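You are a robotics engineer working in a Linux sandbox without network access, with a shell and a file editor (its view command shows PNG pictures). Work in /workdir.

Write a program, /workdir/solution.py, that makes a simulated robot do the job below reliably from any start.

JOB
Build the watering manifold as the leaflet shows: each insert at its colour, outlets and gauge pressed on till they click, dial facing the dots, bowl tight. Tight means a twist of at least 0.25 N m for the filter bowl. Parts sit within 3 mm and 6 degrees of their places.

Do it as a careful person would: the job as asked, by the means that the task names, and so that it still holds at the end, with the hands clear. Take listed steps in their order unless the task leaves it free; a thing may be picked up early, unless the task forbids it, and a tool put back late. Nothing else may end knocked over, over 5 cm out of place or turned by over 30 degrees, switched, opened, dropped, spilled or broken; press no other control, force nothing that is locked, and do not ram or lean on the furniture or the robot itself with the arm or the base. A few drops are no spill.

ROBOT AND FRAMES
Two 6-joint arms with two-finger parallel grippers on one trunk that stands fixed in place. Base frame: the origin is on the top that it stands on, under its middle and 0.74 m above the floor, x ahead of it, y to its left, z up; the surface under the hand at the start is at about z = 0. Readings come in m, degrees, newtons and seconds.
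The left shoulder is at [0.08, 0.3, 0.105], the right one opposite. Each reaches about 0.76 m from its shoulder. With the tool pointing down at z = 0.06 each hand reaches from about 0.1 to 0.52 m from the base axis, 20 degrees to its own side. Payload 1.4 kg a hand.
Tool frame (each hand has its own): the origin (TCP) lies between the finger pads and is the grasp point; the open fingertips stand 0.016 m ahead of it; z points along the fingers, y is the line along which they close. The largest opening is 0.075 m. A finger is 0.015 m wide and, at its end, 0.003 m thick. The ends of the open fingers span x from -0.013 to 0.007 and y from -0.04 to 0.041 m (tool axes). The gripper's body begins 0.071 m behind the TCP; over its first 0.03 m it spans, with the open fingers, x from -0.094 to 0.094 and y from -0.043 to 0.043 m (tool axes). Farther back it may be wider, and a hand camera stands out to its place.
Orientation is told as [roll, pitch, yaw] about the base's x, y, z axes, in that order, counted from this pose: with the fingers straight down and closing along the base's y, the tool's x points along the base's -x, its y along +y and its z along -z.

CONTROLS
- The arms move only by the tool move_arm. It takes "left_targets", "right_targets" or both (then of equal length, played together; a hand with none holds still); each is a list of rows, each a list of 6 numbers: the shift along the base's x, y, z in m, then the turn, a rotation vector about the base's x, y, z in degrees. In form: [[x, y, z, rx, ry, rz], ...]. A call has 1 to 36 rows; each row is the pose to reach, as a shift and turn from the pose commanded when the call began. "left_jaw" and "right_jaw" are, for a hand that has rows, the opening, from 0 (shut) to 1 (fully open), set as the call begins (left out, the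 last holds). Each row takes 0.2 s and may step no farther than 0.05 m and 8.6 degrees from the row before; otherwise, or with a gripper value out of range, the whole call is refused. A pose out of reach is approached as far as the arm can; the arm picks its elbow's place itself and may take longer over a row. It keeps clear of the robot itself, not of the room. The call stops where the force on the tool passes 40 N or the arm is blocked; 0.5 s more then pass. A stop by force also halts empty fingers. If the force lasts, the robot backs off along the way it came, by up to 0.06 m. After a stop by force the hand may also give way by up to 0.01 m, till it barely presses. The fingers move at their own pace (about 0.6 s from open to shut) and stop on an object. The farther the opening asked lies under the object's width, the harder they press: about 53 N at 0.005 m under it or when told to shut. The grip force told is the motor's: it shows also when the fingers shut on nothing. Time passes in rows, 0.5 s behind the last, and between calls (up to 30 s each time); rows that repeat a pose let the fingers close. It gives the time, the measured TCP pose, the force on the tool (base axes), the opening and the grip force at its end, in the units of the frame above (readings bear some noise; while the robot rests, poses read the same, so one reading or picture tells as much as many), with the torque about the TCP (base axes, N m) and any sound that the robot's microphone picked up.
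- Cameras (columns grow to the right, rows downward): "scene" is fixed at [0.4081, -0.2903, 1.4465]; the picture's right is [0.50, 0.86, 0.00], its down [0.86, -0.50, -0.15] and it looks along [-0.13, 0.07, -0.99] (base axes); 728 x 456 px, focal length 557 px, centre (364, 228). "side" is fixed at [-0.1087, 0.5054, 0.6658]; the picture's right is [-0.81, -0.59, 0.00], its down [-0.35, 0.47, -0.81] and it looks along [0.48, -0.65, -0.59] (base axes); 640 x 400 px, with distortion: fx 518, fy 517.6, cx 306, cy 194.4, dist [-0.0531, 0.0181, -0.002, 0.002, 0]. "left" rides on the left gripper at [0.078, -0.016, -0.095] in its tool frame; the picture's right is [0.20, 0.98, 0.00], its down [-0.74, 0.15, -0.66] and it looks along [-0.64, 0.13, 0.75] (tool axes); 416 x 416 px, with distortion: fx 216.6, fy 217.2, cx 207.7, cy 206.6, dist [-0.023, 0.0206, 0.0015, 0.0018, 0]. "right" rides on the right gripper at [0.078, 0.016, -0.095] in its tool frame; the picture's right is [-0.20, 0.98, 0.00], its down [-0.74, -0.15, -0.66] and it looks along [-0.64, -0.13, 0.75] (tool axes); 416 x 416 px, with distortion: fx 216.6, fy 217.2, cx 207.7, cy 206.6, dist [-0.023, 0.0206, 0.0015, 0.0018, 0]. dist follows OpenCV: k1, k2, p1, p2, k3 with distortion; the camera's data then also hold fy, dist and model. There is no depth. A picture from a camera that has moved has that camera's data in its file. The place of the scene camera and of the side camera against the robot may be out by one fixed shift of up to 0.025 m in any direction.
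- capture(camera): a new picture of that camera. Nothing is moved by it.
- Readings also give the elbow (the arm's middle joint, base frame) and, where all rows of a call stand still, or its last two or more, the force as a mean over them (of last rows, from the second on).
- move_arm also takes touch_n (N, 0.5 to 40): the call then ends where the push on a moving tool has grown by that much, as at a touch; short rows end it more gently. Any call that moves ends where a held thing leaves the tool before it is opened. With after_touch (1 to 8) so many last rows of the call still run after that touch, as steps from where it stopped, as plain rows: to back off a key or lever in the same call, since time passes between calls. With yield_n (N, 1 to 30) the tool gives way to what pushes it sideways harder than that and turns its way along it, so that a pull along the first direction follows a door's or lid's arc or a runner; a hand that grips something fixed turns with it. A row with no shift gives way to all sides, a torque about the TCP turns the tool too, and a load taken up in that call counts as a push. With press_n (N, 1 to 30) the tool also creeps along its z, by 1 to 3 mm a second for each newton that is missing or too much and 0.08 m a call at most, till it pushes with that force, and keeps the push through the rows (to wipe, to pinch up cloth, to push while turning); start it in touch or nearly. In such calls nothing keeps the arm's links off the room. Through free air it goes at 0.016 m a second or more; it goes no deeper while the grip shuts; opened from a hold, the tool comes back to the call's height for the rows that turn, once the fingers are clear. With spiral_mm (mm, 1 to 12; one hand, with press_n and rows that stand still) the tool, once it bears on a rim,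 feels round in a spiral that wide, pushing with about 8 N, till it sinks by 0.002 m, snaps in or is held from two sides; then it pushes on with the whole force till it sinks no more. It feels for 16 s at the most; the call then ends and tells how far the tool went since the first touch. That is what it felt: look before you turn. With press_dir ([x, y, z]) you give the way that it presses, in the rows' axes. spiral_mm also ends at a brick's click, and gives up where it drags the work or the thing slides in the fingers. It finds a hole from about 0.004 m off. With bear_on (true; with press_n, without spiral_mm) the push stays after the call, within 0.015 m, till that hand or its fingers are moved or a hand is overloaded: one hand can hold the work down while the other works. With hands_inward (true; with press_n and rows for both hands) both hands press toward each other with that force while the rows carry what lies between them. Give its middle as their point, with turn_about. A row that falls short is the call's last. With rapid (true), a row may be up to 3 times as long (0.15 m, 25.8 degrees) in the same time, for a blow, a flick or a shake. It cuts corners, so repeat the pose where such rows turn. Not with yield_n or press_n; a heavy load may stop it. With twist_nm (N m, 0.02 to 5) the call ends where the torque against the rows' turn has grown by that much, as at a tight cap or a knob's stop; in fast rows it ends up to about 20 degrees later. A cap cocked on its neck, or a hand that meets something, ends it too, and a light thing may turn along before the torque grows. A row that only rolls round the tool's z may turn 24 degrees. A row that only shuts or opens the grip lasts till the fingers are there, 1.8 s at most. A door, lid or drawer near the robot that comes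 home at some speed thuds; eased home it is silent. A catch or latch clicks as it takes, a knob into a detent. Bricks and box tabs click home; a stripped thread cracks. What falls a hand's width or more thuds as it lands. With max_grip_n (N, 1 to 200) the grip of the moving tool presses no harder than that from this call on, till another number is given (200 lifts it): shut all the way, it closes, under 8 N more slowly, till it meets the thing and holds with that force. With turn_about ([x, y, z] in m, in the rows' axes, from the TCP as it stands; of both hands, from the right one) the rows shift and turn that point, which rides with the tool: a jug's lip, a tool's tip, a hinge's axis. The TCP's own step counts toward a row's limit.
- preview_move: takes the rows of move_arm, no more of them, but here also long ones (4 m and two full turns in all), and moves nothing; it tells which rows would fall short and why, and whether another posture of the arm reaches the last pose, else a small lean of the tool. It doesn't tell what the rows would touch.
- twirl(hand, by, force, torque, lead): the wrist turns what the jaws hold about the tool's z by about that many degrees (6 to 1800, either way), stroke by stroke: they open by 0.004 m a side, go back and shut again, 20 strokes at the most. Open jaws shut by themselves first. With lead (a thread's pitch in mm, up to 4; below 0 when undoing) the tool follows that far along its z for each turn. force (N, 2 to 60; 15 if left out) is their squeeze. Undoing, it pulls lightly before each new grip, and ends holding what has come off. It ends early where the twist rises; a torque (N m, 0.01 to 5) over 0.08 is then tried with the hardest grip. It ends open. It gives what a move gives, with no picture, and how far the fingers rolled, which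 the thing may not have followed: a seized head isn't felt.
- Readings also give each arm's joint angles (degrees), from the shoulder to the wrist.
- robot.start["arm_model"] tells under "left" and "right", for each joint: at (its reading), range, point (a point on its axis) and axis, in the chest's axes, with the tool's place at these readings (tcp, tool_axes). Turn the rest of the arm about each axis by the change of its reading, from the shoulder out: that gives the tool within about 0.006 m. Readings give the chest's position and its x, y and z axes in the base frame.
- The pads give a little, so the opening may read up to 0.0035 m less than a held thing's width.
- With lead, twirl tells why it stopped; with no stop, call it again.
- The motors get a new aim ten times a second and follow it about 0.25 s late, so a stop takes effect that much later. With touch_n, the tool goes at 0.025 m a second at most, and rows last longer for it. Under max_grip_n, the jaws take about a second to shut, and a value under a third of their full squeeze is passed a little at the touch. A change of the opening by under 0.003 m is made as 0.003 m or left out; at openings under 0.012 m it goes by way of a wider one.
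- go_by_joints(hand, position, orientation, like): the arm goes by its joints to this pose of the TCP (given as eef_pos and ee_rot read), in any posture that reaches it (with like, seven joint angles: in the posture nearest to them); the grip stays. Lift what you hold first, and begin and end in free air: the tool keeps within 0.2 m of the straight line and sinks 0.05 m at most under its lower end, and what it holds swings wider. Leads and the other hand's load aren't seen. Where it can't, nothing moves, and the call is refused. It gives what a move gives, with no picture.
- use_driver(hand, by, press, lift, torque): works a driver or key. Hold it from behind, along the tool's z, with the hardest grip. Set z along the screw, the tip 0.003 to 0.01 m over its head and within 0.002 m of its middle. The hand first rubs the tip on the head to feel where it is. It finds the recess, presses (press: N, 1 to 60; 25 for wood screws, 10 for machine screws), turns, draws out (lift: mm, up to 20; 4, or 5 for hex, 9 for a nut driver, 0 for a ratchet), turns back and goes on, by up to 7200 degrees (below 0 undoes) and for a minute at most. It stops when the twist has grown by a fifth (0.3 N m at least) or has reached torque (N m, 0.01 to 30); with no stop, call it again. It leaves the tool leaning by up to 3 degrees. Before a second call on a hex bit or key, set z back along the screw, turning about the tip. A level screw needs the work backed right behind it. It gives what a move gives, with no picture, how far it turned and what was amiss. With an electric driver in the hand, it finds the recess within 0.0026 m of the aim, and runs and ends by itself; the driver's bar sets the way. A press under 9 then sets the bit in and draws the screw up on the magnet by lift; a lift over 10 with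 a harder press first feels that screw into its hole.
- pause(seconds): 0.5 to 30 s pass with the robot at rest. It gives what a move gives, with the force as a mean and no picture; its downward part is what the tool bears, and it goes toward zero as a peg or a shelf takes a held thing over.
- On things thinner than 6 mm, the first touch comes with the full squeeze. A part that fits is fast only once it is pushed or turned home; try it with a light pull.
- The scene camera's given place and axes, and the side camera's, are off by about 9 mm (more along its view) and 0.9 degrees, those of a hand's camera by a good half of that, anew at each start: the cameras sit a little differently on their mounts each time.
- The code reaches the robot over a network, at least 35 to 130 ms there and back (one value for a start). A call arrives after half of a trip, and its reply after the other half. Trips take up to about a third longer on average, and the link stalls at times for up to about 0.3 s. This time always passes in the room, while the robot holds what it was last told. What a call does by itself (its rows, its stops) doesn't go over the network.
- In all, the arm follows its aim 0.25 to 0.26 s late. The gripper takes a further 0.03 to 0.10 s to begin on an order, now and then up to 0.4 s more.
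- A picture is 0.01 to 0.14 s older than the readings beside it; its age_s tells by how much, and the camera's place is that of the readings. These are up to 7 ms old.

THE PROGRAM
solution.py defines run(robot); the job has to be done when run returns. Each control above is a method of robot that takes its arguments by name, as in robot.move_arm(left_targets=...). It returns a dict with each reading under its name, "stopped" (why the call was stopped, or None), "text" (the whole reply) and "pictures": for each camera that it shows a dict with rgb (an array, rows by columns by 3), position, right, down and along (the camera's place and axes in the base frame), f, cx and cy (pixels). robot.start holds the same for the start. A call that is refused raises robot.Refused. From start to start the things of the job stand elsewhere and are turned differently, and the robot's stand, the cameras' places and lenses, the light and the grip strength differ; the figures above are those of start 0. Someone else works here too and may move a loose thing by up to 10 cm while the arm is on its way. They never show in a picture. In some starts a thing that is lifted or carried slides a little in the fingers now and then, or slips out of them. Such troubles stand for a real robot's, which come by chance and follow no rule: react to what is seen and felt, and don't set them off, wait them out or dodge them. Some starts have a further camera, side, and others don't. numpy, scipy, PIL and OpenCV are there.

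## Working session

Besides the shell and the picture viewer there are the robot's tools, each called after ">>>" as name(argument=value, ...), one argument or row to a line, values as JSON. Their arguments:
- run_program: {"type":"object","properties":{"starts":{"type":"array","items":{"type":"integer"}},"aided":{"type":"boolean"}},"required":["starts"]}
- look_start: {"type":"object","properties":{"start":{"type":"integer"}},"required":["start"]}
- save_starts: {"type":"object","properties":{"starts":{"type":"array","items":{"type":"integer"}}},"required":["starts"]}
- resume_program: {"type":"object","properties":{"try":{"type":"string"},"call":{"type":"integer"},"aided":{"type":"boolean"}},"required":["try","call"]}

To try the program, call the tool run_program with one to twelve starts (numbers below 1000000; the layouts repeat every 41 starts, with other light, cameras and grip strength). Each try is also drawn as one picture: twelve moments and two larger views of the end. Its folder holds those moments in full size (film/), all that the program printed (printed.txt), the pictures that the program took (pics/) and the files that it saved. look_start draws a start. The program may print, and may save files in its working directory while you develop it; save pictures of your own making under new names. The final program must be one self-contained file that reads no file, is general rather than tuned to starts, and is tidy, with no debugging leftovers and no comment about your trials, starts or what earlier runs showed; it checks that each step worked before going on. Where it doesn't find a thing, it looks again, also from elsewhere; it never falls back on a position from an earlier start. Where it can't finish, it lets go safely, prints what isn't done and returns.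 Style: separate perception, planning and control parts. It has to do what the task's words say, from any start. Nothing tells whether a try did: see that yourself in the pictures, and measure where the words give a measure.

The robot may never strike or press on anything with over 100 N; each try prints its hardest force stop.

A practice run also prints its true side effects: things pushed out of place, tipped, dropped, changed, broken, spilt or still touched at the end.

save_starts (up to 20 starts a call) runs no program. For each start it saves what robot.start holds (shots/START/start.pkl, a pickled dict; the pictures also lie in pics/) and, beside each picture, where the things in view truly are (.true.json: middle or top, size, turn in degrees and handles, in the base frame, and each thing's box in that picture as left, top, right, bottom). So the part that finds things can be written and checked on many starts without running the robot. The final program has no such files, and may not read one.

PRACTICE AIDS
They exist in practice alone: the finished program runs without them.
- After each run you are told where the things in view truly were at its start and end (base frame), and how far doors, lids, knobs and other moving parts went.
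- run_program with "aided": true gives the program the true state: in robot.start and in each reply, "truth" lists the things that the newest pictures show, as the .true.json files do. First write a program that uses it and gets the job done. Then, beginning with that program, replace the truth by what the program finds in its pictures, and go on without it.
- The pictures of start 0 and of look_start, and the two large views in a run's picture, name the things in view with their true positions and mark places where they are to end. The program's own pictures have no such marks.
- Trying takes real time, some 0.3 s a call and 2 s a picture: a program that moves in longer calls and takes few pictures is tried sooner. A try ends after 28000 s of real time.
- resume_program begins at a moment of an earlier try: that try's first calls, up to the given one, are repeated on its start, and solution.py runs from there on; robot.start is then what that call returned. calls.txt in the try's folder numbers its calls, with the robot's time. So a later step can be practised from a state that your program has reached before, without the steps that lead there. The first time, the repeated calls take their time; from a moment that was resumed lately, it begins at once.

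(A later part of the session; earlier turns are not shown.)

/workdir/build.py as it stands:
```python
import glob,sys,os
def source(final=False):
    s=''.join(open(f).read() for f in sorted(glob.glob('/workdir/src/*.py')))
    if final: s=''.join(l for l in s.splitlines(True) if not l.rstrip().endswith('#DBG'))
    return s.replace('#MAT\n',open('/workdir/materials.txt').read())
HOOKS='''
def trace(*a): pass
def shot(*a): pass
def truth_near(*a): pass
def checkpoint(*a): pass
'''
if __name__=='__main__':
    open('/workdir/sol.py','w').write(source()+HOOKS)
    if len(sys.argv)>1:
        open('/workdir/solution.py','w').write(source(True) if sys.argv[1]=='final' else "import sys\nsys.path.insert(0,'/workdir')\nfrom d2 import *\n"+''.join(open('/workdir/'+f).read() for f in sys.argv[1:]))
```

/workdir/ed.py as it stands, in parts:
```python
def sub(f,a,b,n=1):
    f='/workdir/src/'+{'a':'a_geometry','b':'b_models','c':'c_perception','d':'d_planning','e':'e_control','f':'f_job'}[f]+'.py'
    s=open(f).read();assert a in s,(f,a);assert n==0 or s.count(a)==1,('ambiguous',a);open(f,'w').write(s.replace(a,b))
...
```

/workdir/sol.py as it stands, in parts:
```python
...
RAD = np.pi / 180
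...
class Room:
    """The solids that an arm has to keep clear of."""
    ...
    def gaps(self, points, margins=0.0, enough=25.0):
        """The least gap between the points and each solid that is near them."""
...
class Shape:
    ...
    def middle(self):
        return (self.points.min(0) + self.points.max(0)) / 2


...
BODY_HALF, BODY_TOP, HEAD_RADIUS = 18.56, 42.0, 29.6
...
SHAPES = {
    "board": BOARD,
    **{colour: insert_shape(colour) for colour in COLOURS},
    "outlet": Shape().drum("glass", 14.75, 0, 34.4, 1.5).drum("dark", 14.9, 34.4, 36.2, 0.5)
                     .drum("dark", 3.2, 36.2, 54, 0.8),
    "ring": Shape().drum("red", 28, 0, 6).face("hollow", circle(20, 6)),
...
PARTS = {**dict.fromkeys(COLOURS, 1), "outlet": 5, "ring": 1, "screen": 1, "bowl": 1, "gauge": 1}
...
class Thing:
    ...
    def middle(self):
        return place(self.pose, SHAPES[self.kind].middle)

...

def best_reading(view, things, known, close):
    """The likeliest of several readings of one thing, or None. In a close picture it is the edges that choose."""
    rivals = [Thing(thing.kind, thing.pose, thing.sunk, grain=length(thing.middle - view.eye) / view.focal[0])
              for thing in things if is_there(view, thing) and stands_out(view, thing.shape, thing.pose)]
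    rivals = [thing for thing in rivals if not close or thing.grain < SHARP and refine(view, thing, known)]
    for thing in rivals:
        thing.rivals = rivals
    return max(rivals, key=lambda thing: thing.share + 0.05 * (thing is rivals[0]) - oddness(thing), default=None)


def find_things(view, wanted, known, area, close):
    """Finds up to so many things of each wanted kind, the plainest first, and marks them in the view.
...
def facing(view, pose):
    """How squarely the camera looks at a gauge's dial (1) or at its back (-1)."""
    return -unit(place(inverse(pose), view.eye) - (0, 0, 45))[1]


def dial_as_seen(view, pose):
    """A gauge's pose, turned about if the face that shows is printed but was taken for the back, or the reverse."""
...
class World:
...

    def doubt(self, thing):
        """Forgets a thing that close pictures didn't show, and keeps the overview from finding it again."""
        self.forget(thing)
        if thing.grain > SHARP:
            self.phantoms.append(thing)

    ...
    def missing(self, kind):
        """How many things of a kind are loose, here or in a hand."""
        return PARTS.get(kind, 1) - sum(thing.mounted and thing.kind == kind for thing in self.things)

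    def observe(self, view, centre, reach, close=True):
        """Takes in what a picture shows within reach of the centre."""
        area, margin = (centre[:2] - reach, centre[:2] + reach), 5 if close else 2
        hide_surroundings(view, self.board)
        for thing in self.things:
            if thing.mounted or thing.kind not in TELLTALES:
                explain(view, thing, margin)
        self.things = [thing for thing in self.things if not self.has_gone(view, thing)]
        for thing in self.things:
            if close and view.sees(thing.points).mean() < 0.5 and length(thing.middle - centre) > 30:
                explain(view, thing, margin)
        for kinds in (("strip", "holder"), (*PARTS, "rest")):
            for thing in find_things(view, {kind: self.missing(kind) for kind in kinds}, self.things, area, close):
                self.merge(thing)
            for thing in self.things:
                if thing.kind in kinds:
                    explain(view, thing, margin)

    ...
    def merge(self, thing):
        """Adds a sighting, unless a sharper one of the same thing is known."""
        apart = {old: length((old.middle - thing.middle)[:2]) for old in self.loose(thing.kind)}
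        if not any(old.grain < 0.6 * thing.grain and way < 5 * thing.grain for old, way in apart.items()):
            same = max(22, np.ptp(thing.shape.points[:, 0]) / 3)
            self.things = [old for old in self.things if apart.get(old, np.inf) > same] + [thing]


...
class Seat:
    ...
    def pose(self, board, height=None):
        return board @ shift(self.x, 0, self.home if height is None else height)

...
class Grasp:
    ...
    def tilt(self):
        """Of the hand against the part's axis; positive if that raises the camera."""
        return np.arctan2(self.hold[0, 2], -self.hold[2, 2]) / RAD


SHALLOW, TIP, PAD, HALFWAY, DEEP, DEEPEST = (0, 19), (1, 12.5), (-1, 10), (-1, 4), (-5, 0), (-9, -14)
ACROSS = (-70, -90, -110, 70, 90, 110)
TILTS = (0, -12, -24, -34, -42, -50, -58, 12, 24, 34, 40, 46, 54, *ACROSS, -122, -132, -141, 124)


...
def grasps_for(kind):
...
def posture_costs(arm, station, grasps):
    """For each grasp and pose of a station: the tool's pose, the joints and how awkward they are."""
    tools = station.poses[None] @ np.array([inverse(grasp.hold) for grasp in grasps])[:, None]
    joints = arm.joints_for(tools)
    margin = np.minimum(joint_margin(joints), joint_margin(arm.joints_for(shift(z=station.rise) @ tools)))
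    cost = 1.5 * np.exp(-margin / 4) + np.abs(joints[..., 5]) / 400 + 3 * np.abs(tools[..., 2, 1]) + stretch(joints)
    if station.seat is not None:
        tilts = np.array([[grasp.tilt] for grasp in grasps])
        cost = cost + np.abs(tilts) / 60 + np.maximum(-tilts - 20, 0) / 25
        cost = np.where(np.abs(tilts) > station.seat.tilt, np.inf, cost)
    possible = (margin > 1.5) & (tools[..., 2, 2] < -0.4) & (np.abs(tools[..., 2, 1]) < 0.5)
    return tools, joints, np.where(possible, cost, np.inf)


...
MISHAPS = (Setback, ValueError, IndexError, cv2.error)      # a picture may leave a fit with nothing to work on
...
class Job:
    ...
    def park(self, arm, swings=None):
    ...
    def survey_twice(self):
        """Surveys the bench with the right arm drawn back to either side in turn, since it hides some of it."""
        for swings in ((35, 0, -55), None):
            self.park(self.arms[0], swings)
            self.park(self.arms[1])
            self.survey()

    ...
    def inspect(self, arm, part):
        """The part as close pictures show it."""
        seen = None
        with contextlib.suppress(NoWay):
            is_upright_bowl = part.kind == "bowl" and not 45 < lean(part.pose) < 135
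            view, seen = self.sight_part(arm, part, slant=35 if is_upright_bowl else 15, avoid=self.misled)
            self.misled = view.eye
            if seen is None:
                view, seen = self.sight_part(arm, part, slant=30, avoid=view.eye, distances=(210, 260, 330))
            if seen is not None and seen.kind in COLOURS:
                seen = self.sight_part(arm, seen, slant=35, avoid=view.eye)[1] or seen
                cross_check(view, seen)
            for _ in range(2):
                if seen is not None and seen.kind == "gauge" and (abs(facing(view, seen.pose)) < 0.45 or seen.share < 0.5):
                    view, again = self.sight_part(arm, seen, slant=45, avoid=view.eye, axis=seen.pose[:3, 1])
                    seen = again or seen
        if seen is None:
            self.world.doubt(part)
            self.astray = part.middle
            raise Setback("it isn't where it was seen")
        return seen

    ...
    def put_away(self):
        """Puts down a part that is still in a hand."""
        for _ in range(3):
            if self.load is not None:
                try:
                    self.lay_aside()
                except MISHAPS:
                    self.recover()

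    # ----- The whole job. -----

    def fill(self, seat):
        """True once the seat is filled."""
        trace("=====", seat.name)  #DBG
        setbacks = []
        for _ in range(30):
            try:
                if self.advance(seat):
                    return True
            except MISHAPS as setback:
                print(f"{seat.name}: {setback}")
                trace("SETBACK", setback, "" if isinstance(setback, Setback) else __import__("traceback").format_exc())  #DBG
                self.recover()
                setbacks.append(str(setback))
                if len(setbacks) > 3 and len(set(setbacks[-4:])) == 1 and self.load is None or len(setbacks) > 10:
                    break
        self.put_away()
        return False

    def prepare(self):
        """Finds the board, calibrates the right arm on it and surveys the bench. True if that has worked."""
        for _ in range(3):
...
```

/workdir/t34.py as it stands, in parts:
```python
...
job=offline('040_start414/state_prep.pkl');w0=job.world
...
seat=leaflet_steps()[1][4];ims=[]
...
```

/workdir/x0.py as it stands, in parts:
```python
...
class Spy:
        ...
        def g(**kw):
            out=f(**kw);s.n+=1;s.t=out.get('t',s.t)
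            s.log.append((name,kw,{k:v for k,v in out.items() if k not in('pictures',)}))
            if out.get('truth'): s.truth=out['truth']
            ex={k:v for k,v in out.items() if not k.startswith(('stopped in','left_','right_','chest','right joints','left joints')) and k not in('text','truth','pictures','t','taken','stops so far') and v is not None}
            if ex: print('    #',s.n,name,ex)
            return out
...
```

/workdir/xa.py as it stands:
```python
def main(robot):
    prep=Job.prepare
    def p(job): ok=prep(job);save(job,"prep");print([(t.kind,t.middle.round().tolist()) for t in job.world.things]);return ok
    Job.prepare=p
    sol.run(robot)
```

View /workdir/v/a.png

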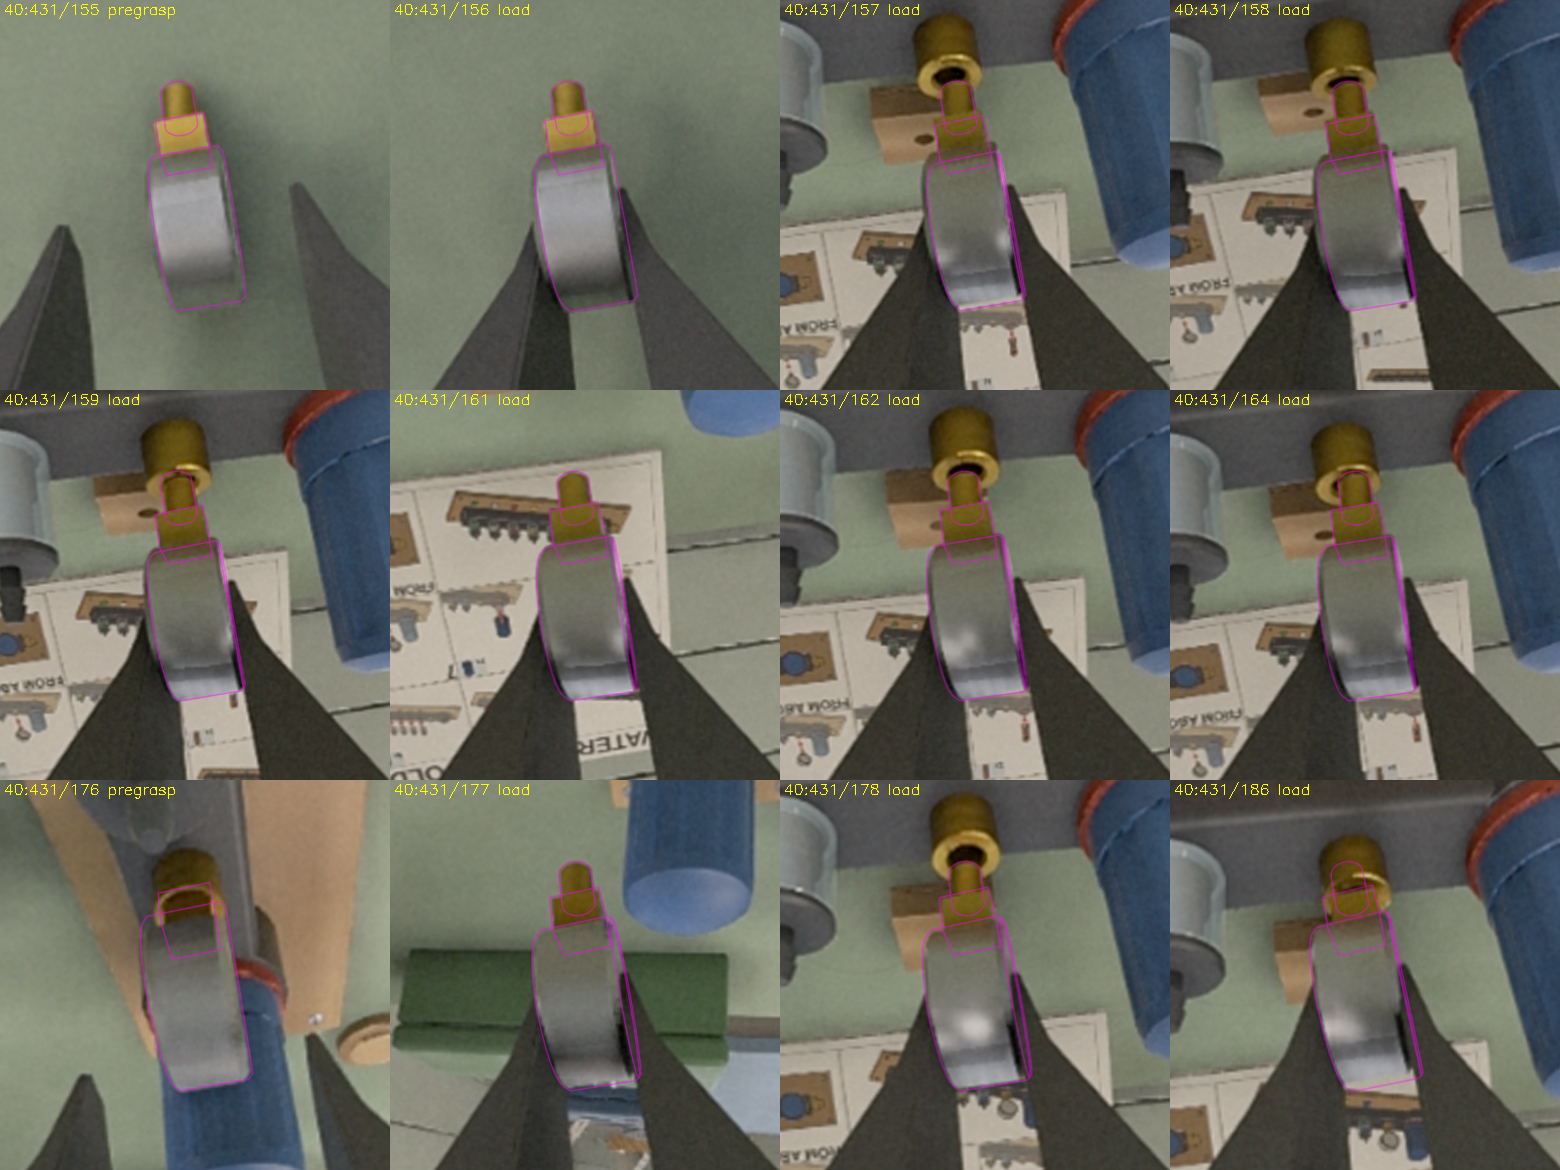

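```bash
cd /workdir && cat > t37.py <<'E'
import re,glob,sys,collections,numpy as np
np.set_printoptions(precision=1,suppress=True,linewidth=200)
D=collections.defaultdict(list);S=collections.defaultdict(list)
for f in sorted(glob.glob('runs/03[45]_*/out.txt')+glob.glob('runs/04*/out.txt')):
    for l in open(f,errors='ignore'):
        w=l.split()
        if len(w)<2: continue
        if w[1]=='=====': seat='insert' if 'insert' in l else 'outlet' if 'outlet' in l else w[-1]
        nums=lambda:np.array(re.findall(r'-?\d+\.?\d*(?:e-?\d+)?',l[l.index(w[1])+len(w[1]):]),float)
        if w[1]=='fetch': a=nums();z,ln=a[2],a[3]
        if w[1]=='pregrasp':
            a=nums()
            if a[7]>.3: D[seat,'seat' if z>45 else 'lying' if ln>80 else 'stand' if ln<5 else 'prop'].append(a)
        if w[1]=='load':
            a=nums()
            if length:=np.linalg.norm(a[:6]*(1,1,1,.5,.5,.5))>4: S[seat].append((f.split('/')[1],w[0],a[:6],a[7]))
for k,v in sorted(D.items()):
    v=np.array(v);print(k,len(v),'mean',v[:,:3].mean(0),'sd',v[:,:3].std(0),'max z',np.abs(v[:,2]).max(),'share',np.percentile(v[:,7],[5,50]).round(2).tolist())
for k,v in S.items():
    print(k,len(v))
    if k=='gauge':
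        for r in v: print('  ',*r)
E
python3 t37.py
```

```text
('bowl', 'lying') 45 mean [ 0.4 -0.  -0.1] sd [1.8 1.9 1.6] max z 3.6 share [0.7, 0.8]
('bowl', 'seat') 1 mean [-0.5  0.8 -0.2] sd [0. 0. 0.] max z 0.2 share [0.79, 0.79]
('bowl', 'stand') 34 mean [ 0.8 -1.4 -0.9] sd [1.7 2.2 1.1] max z 4.3 share [0.82, 0.87]
('gauge', 'lying') 58 mean [ 0.   0.3 -1. ] sd [2.2 2.4 1.2] max z 6.2 share [0.58, 0.72]
('gauge', 'prop') 2 mean [ 0.5  0.5 -1.9] sd [0.4 1.2 1.7] max z 3.6 share [0.79, 0.81]
('gauge', 'seat') 29 mean [ 1.  -0.5  0.1] sd [1.4 1.6 1.2] max z 3.8 share [0.51, 0.65]
('gauge', 'stand') 4 mean [-0.8  0.4  0.5] sd [0.6 1.4 0.9] max z 1.4 share [0.56, 0.62]
('insert', 'lying') 34 mean [-0.3  0.2 -0.1] sd [2.6 2.6 0.4] max z 0.8 share [0.45, 0.92]
('insert', 'prop') 1 mean [ 1.2  0.9 -0.3] sd [0. 0. 0.] max z 0.3 share [0.91, 0.91]
('insert', 'seat') 25 mean [ 0.2 -0.2 -0. ] sd [0.8 0.7 0.2] max z 0.7 share [0.9, 0.98]
('insert', 'stand') 162 mean [-0.   0.1 -0.2] sd [0.8 1.4 0.2] max z 0.6 share [0.77, 0.96]
('outlet', 'lying') 224 mean [-0.2 -0.   0.1] sd [1.7 1.9 0.8] max z 3.2 share [0.55, 0.87]
('outlet', 'seat') 10 mean [ 0.6 -1.   0.6] sd [1.  0.5 0.7] max z 1.4 share [0.49, 0.74]
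('outlet', 'stand') 29 mean [-0.4 -0.7 -0.3] sd [1.1 1.3 0.4] max z 2.3 share [0.7, 0.79]
('ring', 'stand') 36 mean [ 0.2  0.1 -0.1] sd [1.  0.7 0.6] max z 1.5 share [0.75, 0.87]
('screen', 'seat') 2 mean [ 0.3  0.  -0.1] sd [0.3 0.2 0.1] max z 0.1 share [0.84, 0.88]
('screen', 'stand') 35 mean [ 0.7 -0.3  0.6] sd [1.  1.  0.6] max z 2.9 share [0.8, 0.89]
gauge 20
   034_start249 884/1210s [ 0.4 -0.4  2.7 -1.4  5.6  1.1] 0.784
   034_start249 888/1220s [ 1.6  0.7 -3.   1.7 -4.9  0.6] 0.643
   034_start253 854/1115s [-1.7 -0.7  2.7 -2.6  6.3  0.4] 0.581
   034_start286 812/1085s [-0.7 -0.2  3.  -2.7  6.9  1.4] 0.869
   034_start286 817/1097s [ 1.5  0.6 -2.3  1.9 -5.6  0.1] 0.673
   035_start303 871/1253s [-0.3 -0.5  3.  -1.4  5.   0.9] 0.762
   035_start306 918/1300s [ 2.7  0.3 -4.4 -1.1 -0.2  0.8] 0.605
   035_start324 822/1124s [ 0.6  0.6 -4.9  1.   2.3  0.3] 0.594
   035_start324 847/1160s [-1.6 -0.1  1.6 -2.5  7.1  1.5] 0.895
   035_start326 904/1278s [-1.5 -0.7  2.8 -1.7  4.4  1. ] 0.719
   040_start414 902/1311s [-0.6 -0.3  2.9 -1.6  6.6  1.4] 0.79
   040_start414 907/1324s [ 1.3  0.5 -2.5  1.8 -7.3  0.3] 0.709
   040_start416 918/1233s [-3.  -1.1  4.5 -2.6  6.2 -1.5] 0.632
   040_start416 923/1238s [-0.3 -0.3  1.3  1.6  8.8 -0.3] 0.667
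   040_start422 919/1283s [-1.  -0.4  3.2 -2.2  4.4  0.8] 0.605
   040_start426 927/1269s [-0.9 -0.4  3.5 -0.8  3.5  0.9] 0.787
   040_start427 884/1287s [ 0.9 -0.2 -4.   1.7 -1.2 -0.5] 0.597
   040_start427 955/1364s [ 0.7 -0.  -4.1 -0.9  2.1 -1. ] 0.618
   040_start431 1024/1494s [-1.5  0.1 -2.1  1.7  8.9  0.5] 0.65
   040_start431 1052/1522s [ 2.3 -0.5 -0.4 -1.1 -7.1  0.7] 0.63
outlet 4
screen 10
bowl 2
insert 1
```

```bash
cd /workdir && cat ed.py; grep -n "^class Room" -A32 src/a_geometry.py; sed -n 308,320p src/d_planning.py
```

```text
def sub(f,a,b,n=1):
    f='/workdir/src/'+{'a':'a_geometry','b':'b_models','c':'c_perception','d':'d_planning','e':'e_control','f':'f_job'}[f]+'.py'
    s=open(f).read();assert a in s,(f,a);assert n==0 or s.count(a)==1,('ambiguous',a);open(f,'w').write(s.replace(a,b))
def between(f,a,z,b):
    "replace from the start of a up to (not including) z"
    f='/workdir/src/'+{'a':'a_geometry','b':'b_models','c':'c_perception','d':'d_planning','e':'e_control','f':'f_job'}[f]+'.py'
    s=open(f).read();assert s.count(a)==1,(f,a,s.count(a));i=s.index(a);j=s.index(z,i) if z else len(s);open(f,'w').write(s[:i]+b+s[j:])
    """A way for a part to rest. Any of the poses will do; the hand comes and goes from rise mm above."""
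    poses: np.ndarray
    rise: float = 25.0
    cost: float = 0.0
    seat: Seat = None       # if the part is to be entered there


def spins(kind, pose):
    """The poses that look the same as this one."""
    return np.array([pose @ turn(2, angle) for angle in ([0] if kind == "gauge" else range(0, 360, 15))])


def free_spots(world, room, count=7):
```

```bash
cd /workdir && grep -n "^class Room" -A28 src/*.py | cut -d- -f3- | cut -c1-140
```

```text
src/b_models.py:24:class Room:
    """The solids that an arm has to keep clear of."""

    def __init__(self, solids):
        poses = np.array([solid.pose for solid in solids])
        self.axes, self.centres = poses[:, :3, :3], poses[:, :3, 3]
        self.half = np.array([solid.half for solid in solids], float)
        self.is_round = np.array([solid.is_round for solid in solids])
        self.extent = (np.abs(self.axes) @ self.half[..., None])[..., 0]

    def gaps(self, points, margins=0.0, enough=25.0):
        """The least gap between the points and each solid that is near them."""
        low, high = ((points.T - margins).min(1) - enough, (points.T + margins).max(1) + enough)
        near = ((self.centres + self.extent > low) & (self.centres - self.extent < high)).all(1)
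        local = np.abs((points - self.centres[near, None]) @ self.axes[near])
        is_round = self.is_round[near]
        local[is_round, :, 0] = np.hypot(local[is_round, :, 0], local[is_round, :, 1])
        local[is_round, :, 1] = -1e3
        beyond = local - self.half[near, None]
        distance = length(np.maximum(beyond, 0)) + np.minimum(beyond.max(2), 0)
        return np.r_[(distance - margins).min(1), enough]


@dataclass
class Shape:
    """Pieces stacked along z, with the foot at z = 0."""
    pieces: list = field(default_factory=list)
    solids: list = field(default_factory=list)
```

```bash
cd /workdir && cat > /tmp/e.py <<'E'
from ed import *
sub('c','''        """Adds a sighting, unless a sharper one of the same thing is known."""
''','''        """Adds a sighting, unless a sharper one of the same thing is known."""
''')
sub('c','''            for thing in find_things(view, {kind: self.missing(kind) for kind in kinds}, self.things, area, close):
                self.merge(thing)
''','''            found = find_things(view, {kind: self.missing(kind) for kind in kinds}, self.things, area, close)
            for thing in found:
                self.merge(thing)
            self.things = [old for old in self.things if not any(rules_out(thing, old) for thing in found)]
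''')
sub('c','''def best_reading(view''','''def rules_out(thing, other):
    """Whether a part takes up the room of a part of another kind that was less surely seen."""
    if thing.kind == other.kind or not {thing.kind, other.kind} <= PARTS.keys() - {"ring"} or other.mounted:
        return False
    return thing.share > min(other.share or 0.7, 0.8) and min(
        Room(first.solids).gaps(second.middle[None]).min() for first, second in ((thing, other), (other, thing))) < 0


def best_reading(view''')
sub('c','''    def doubt(self, thing):''','''    def forget_bench(self):
        """Forgets the parts that lie on the bench, so that they are found anew."""
        self.things = [thing for thing in self.things if thing.kind not in PARTS or thing.middle[2] > BODY_TOP]
        self.phantoms = []

    def doubt(self, thing):''')
sub('f','''        self.put_away()
        return False
''','''        self.put_away()
        with contextlib.suppress(*MISHAPS):
            self.start_afresh()
        return False
''')
sub('f','''    # ----- The whole job. -----
''','''    def start_afresh(self):
        """Drops what is believed about the loose parts, some of which may be wrong, and surveys them again."""
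        for arm in self.arms:
            self.park(arm)
        self.begun = self.misled = self.missed = None
        self.world.forget_bench()
        self.survey_twice()

    # ----- The whole job. -----
''')
sub('f','''                    seen = again or seen
''','''                    seen = again or seen
                    if again is None and abs(facing(view, seen.pose)) > 0.4:
                        seen.pose = dial_as_seen(view, seen.pose)
''')
sub('d','''        cost = np.where(np.abs(tilts) > station.seat.tilt, np.inf, cost)
''','''        if station.seat.kind == "gauge":
            cost = cost + 1.5 * np.array([[grasp.hides_stem] for grasp in grasps])
        cost = np.where(np.abs(tilts) > station.seat.tilt, np.inf, cost)
''')
sub('d','''        return np.arctan2(self.hold[0, 2], -self.hold[2, 2]) / RAD
''','''        return np.arctan2(self.hold[0, 2], -self.hold[2, 2]) / RAD

    @property
    def hides_stem(self):
        """Whether the rim of a gauge that is held so stands between the camera and its stem."""
        return abs(self.hold[1, 1]) > 0.7 and self.tilt > -18
''')
E
./py /tmp/e.py; python3 build.py; ./py t35.py 2 | cut -c1-150; ./py - <<'E'
from d2 import *
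print([(g.width,round(g.tilt),g.hides_stem) for g in grasps_for('gauge') if abs(g.tilt)<30 and g.cost<.5])
for k in PARTS: print(k,SHAPES[k].middle,[ (s.pose[:3,3],s.half) for s in SHAPES[k].solids] if k in('blue','outlet','bowl','ring') else '')
E
```

```text
0 269 [('gauge', [515.0, -491.0, 18.0], 65, np.float64(0.64))] [ 436.81 -553.95   14.83] 90 160 None
0 313 [('gauge', [515.0, -491.0, 18.0], 65, np.float64(0.64))] [ 436.27 -555.94   14.62] 90 161 (np.float64(3.8), [('r', 40, 0)])
0 368 [('gauge', [515.0, -491.0, 18.0], 65, np.float64(0.64))] [ 361.61 -444.8    14.78] 90 46 (np.float64(10.8), [('r', -110, 90), ('r', -58, 0)])
0 415 [('gauge', [515.0, -491.0, 18.0], 65, np.float64(0.64))] [ 362.11 -444.95   14.82] 90 48 (np.float64(10.7), [('r', -110, 90), ('r', -58, 0)])
0 488 [] [ 504.03 -488.5    14.76] 90 -160 (np.float64(4.9), [('r', 40, 0)])
0 557 [] [ 504.75 -485.94   14.66] 90 -161 (np.float64(3.6), [('r', 40, 0)])
0 562 [] [ 505.4  -488.44   14.68] 90 -161 (np.float64(3.6), [('r', 40, 0)])
1 269 [('gauge', [514.0, -482.0, 18.0], 62, np.float64(0.63))] [ 436.81 -553.95   14.83] 90 160 None
1 313 [('gauge', [514.0, -482.0, 18.0], 62, np.float64(0.63))] [ 436.33 -555.39   14.64] 90 161 (np.float64(3.8), [('r', 40, 0)])
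1 368 [('gauge', [514.0, -482.0, 18.0], 62, np.float64(0.63))] [ 363.05 -444.25   14.78] 90 46 (np.float64(10.9), [('r', -110, 90), ('r', -58, 0)])
1 415 [('gauge', [514.0, -482.0, 18.0], 62, np.float64(0.63))] [ 363.44 -445.58   14.81] 90 47 (np.float64(10.6), [('r', -110, 90), ('r', -58, 0)])
1 488 [] [ 504.66 -487.7    14.76] 90 -160 (np.float64(4.9), [('r', 40, 0)])
1 557 [] [ 506.03 -486.44   14.67] 90 -161 (np.float64(3.6), [('r', 40, 0)])
1 562 [] [ 504.95 -488.53   14.68] 90 -161 (np.float64(3.6), [('r', 40, 0)])
2 269 [('gauge', [513.0, -479.0, 20.0], 60, np.float64(0.66))] [ 436.81 -553.95   14.83] 90 160 None
2 313 [('gauge', [513.0, -479.0, 20.0], 60, np.float64(0.66))] [ 434.95 -556.21   14.67] 90 162 (np.float64(3.9), [('r', 40, 0)])
2 368 [('gauge', [513.0, -479.0, 20.0], 60, np.float64(0.66))] [ 361.82 -444.52   14.77] 90 46 (np.float64(10.9), [('r', -110, 90), ('r', -58, 0)])
2 415 [('gauge', [513.0, -479.0, 20.0], 60, np.float64(0.66))] [ 363.29 -446.67   14.82] 90 47 (np.float64(10.5), [('r', -110, 90), ('r', -58, 0)])
2 488 [] [ 503.02 -488.54   14.77] 90 -160 (np.float64(4.9), [('r', 40, 0)])
2 557 [] [ 506.05 -486.42   14.73] 90 -161 (np.float64(3.6), [('r', 40, 0)])
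2 562 [] [ 504.96 -489.58   14.66] 90 -161 (np.float64(3.5), [('r', 40, 0)])
[(20, 0, np.True_), (20, -12, np.True_), (20, -24, np.False_), (20, 12, np.True_), (20, 24, np.True_), (20, 0, np.True_), (20, -12, np.True_), (20, -24, np.False_), (20, 12, np.True_), (20, 24, np.True_), (44, 0, np.False_), (44, -12, np.False_), (44, -24, np.False_), (44, 12, np.False_), (44, 24, np.False_), (44, 0, np.False_), (44, -12, np.False_), (44, -24, np.False_), (44, 12, np.False_), (44, 24, np.False_), (44, 0, np.False_), (44, -12, np.False_), (44, -24, np.False_), (44, 12, np.False_), (44, 24, np.False_), (44, 0, np.False_), (44, -12, np.False_), (44, -24, np.False_), (44, 12, np.False_), (44, 24, np.False_)]
blue [ 0.  0. 14.] [(array([0. , 0. , 6.1]), array([5.2, 5.2, 6.1])), (array([ 0. ,  0. , 20.1]), array([8.5, 8.5, 7.9]))]
yellow [ 0.  0. 14.] 
red [ 0.  0. 14.] 
white [ 0.  0. 14.] 
green [ 0.  0. 14.] 
outlet [ 0.  0. 27.] [(array([ 0. ,  0. , 17.2]), array([14.75, 14.75, 17.2 ])), (array([ 0. ,  0. , 35.3]), array([14.9, 14.9,  0.9])), (array([ 0. ,  0. , 45.1]), array([3.2, 3.2, 8.9]))]
ring [0. 0. 3.] [(array([0., 0., 3.]), array([28., 28.,  3.]))]
screen [ 0.  0. 35.] 
bowl [ 0.   0.  38.5] [(array([0.  , 0.  , 9.25]), array([25.5 , 25.5 ,  9.25])), (array([ 0.,  0., 44.]), array([24.5, 24.5, 25.5])), (array([ 0. ,  0. , 70.5]), array([23. , 23. ,  6.5]))]
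gauge [ 0.   -0.2  33.35] 
```

```bash
cd /workdir && cat > /tmp/e.py <<'E'
from ed import *
sub('c','''    return thing.share > min(other.share or 0.7, 0.8) and min(
        Room(first.solids).gaps(second.middle[None]).min() for first, second in ((thing, other), (other, thing))) < 0
''','''    gaps = (Room(first.solids).gaps(second.middle[None]).min() for first, second in ((thing, other), (other, thing)))
    return thing.share > np.clip(other.share, 0.7, 0.8) and min(gaps) < 0
''')
E
./py /tmp/e.py; python3 build.py; ./py t35.py 2 | cut -c1-150 | head -14; python3 build.py x0.py xa.py
```

```text
0 269 [('gauge', [515.0, -491.0, 18.0], 65, np.float64(0.64))] [ 503.37 -489.07   14.81] 90 -160 None
0 313 [('gauge', [515.0, -491.0, 18.0], 65, np.float64(0.64))] [ 503.37 -489.07   14.81] 90 -160 None
0 368 [('gauge', [515.0, -491.0, 18.0], 65, np.float64(0.64))] [ 503.37 -489.07   14.81] 90 -160 None
0 415 [('gauge', [515.0, -491.0, 18.0], 65, np.float64(0.64))] [ 503.37 -489.07   14.81] 90 -160 None
0 488 [('gauge', [515.0, -491.0, 18.0], 65, np.float64(0.64))] [ 504.03 -488.5    14.76] 90 -160 None
0 557 [('gauge', [515.0, -491.0, 18.0], 65, np.float64(0.64))] [ 504.75 -485.94   14.66] 90 -161 None
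0 562 [] [ 505.4  -488.44   14.68] 90 -161 (np.float64(3.6), [('r', 40, 0)])
1 269 [('gauge', [514.0, -482.0, 18.0], 62, np.float64(0.63))] [ 502.94 -484.35   14.88] 90 -157 None
1 313 [('gauge', [514.0, -482.0, 18.0], 62, np.float64(0.63))] [ 502.94 -484.35   14.88] 90 -157 None
1 368 [('gauge', [514.0, -482.0, 18.0], 62, np.float64(0.63))] [ 502.94 -484.35   14.88] 90 -157 None
1 415 [('gauge', [514.0, -482.0, 18.0], 62, np.float64(0.63))] [ 502.94 -484.35   14.88] 90 -157 None
1 488 [] [ 504.66 -487.7    14.76] 90 -160 (np.float64(4.9), [('r', 40, 0)])
1 557 [] [ 506.03 -486.44   14.67] 90 -161 (np.float64(3.6), [('r', 40, 0)])
1 562 [] [ 504.95 -488.53   14.68] 90 -161 (np.float64(3.6), [('r', 40, 0)])
```

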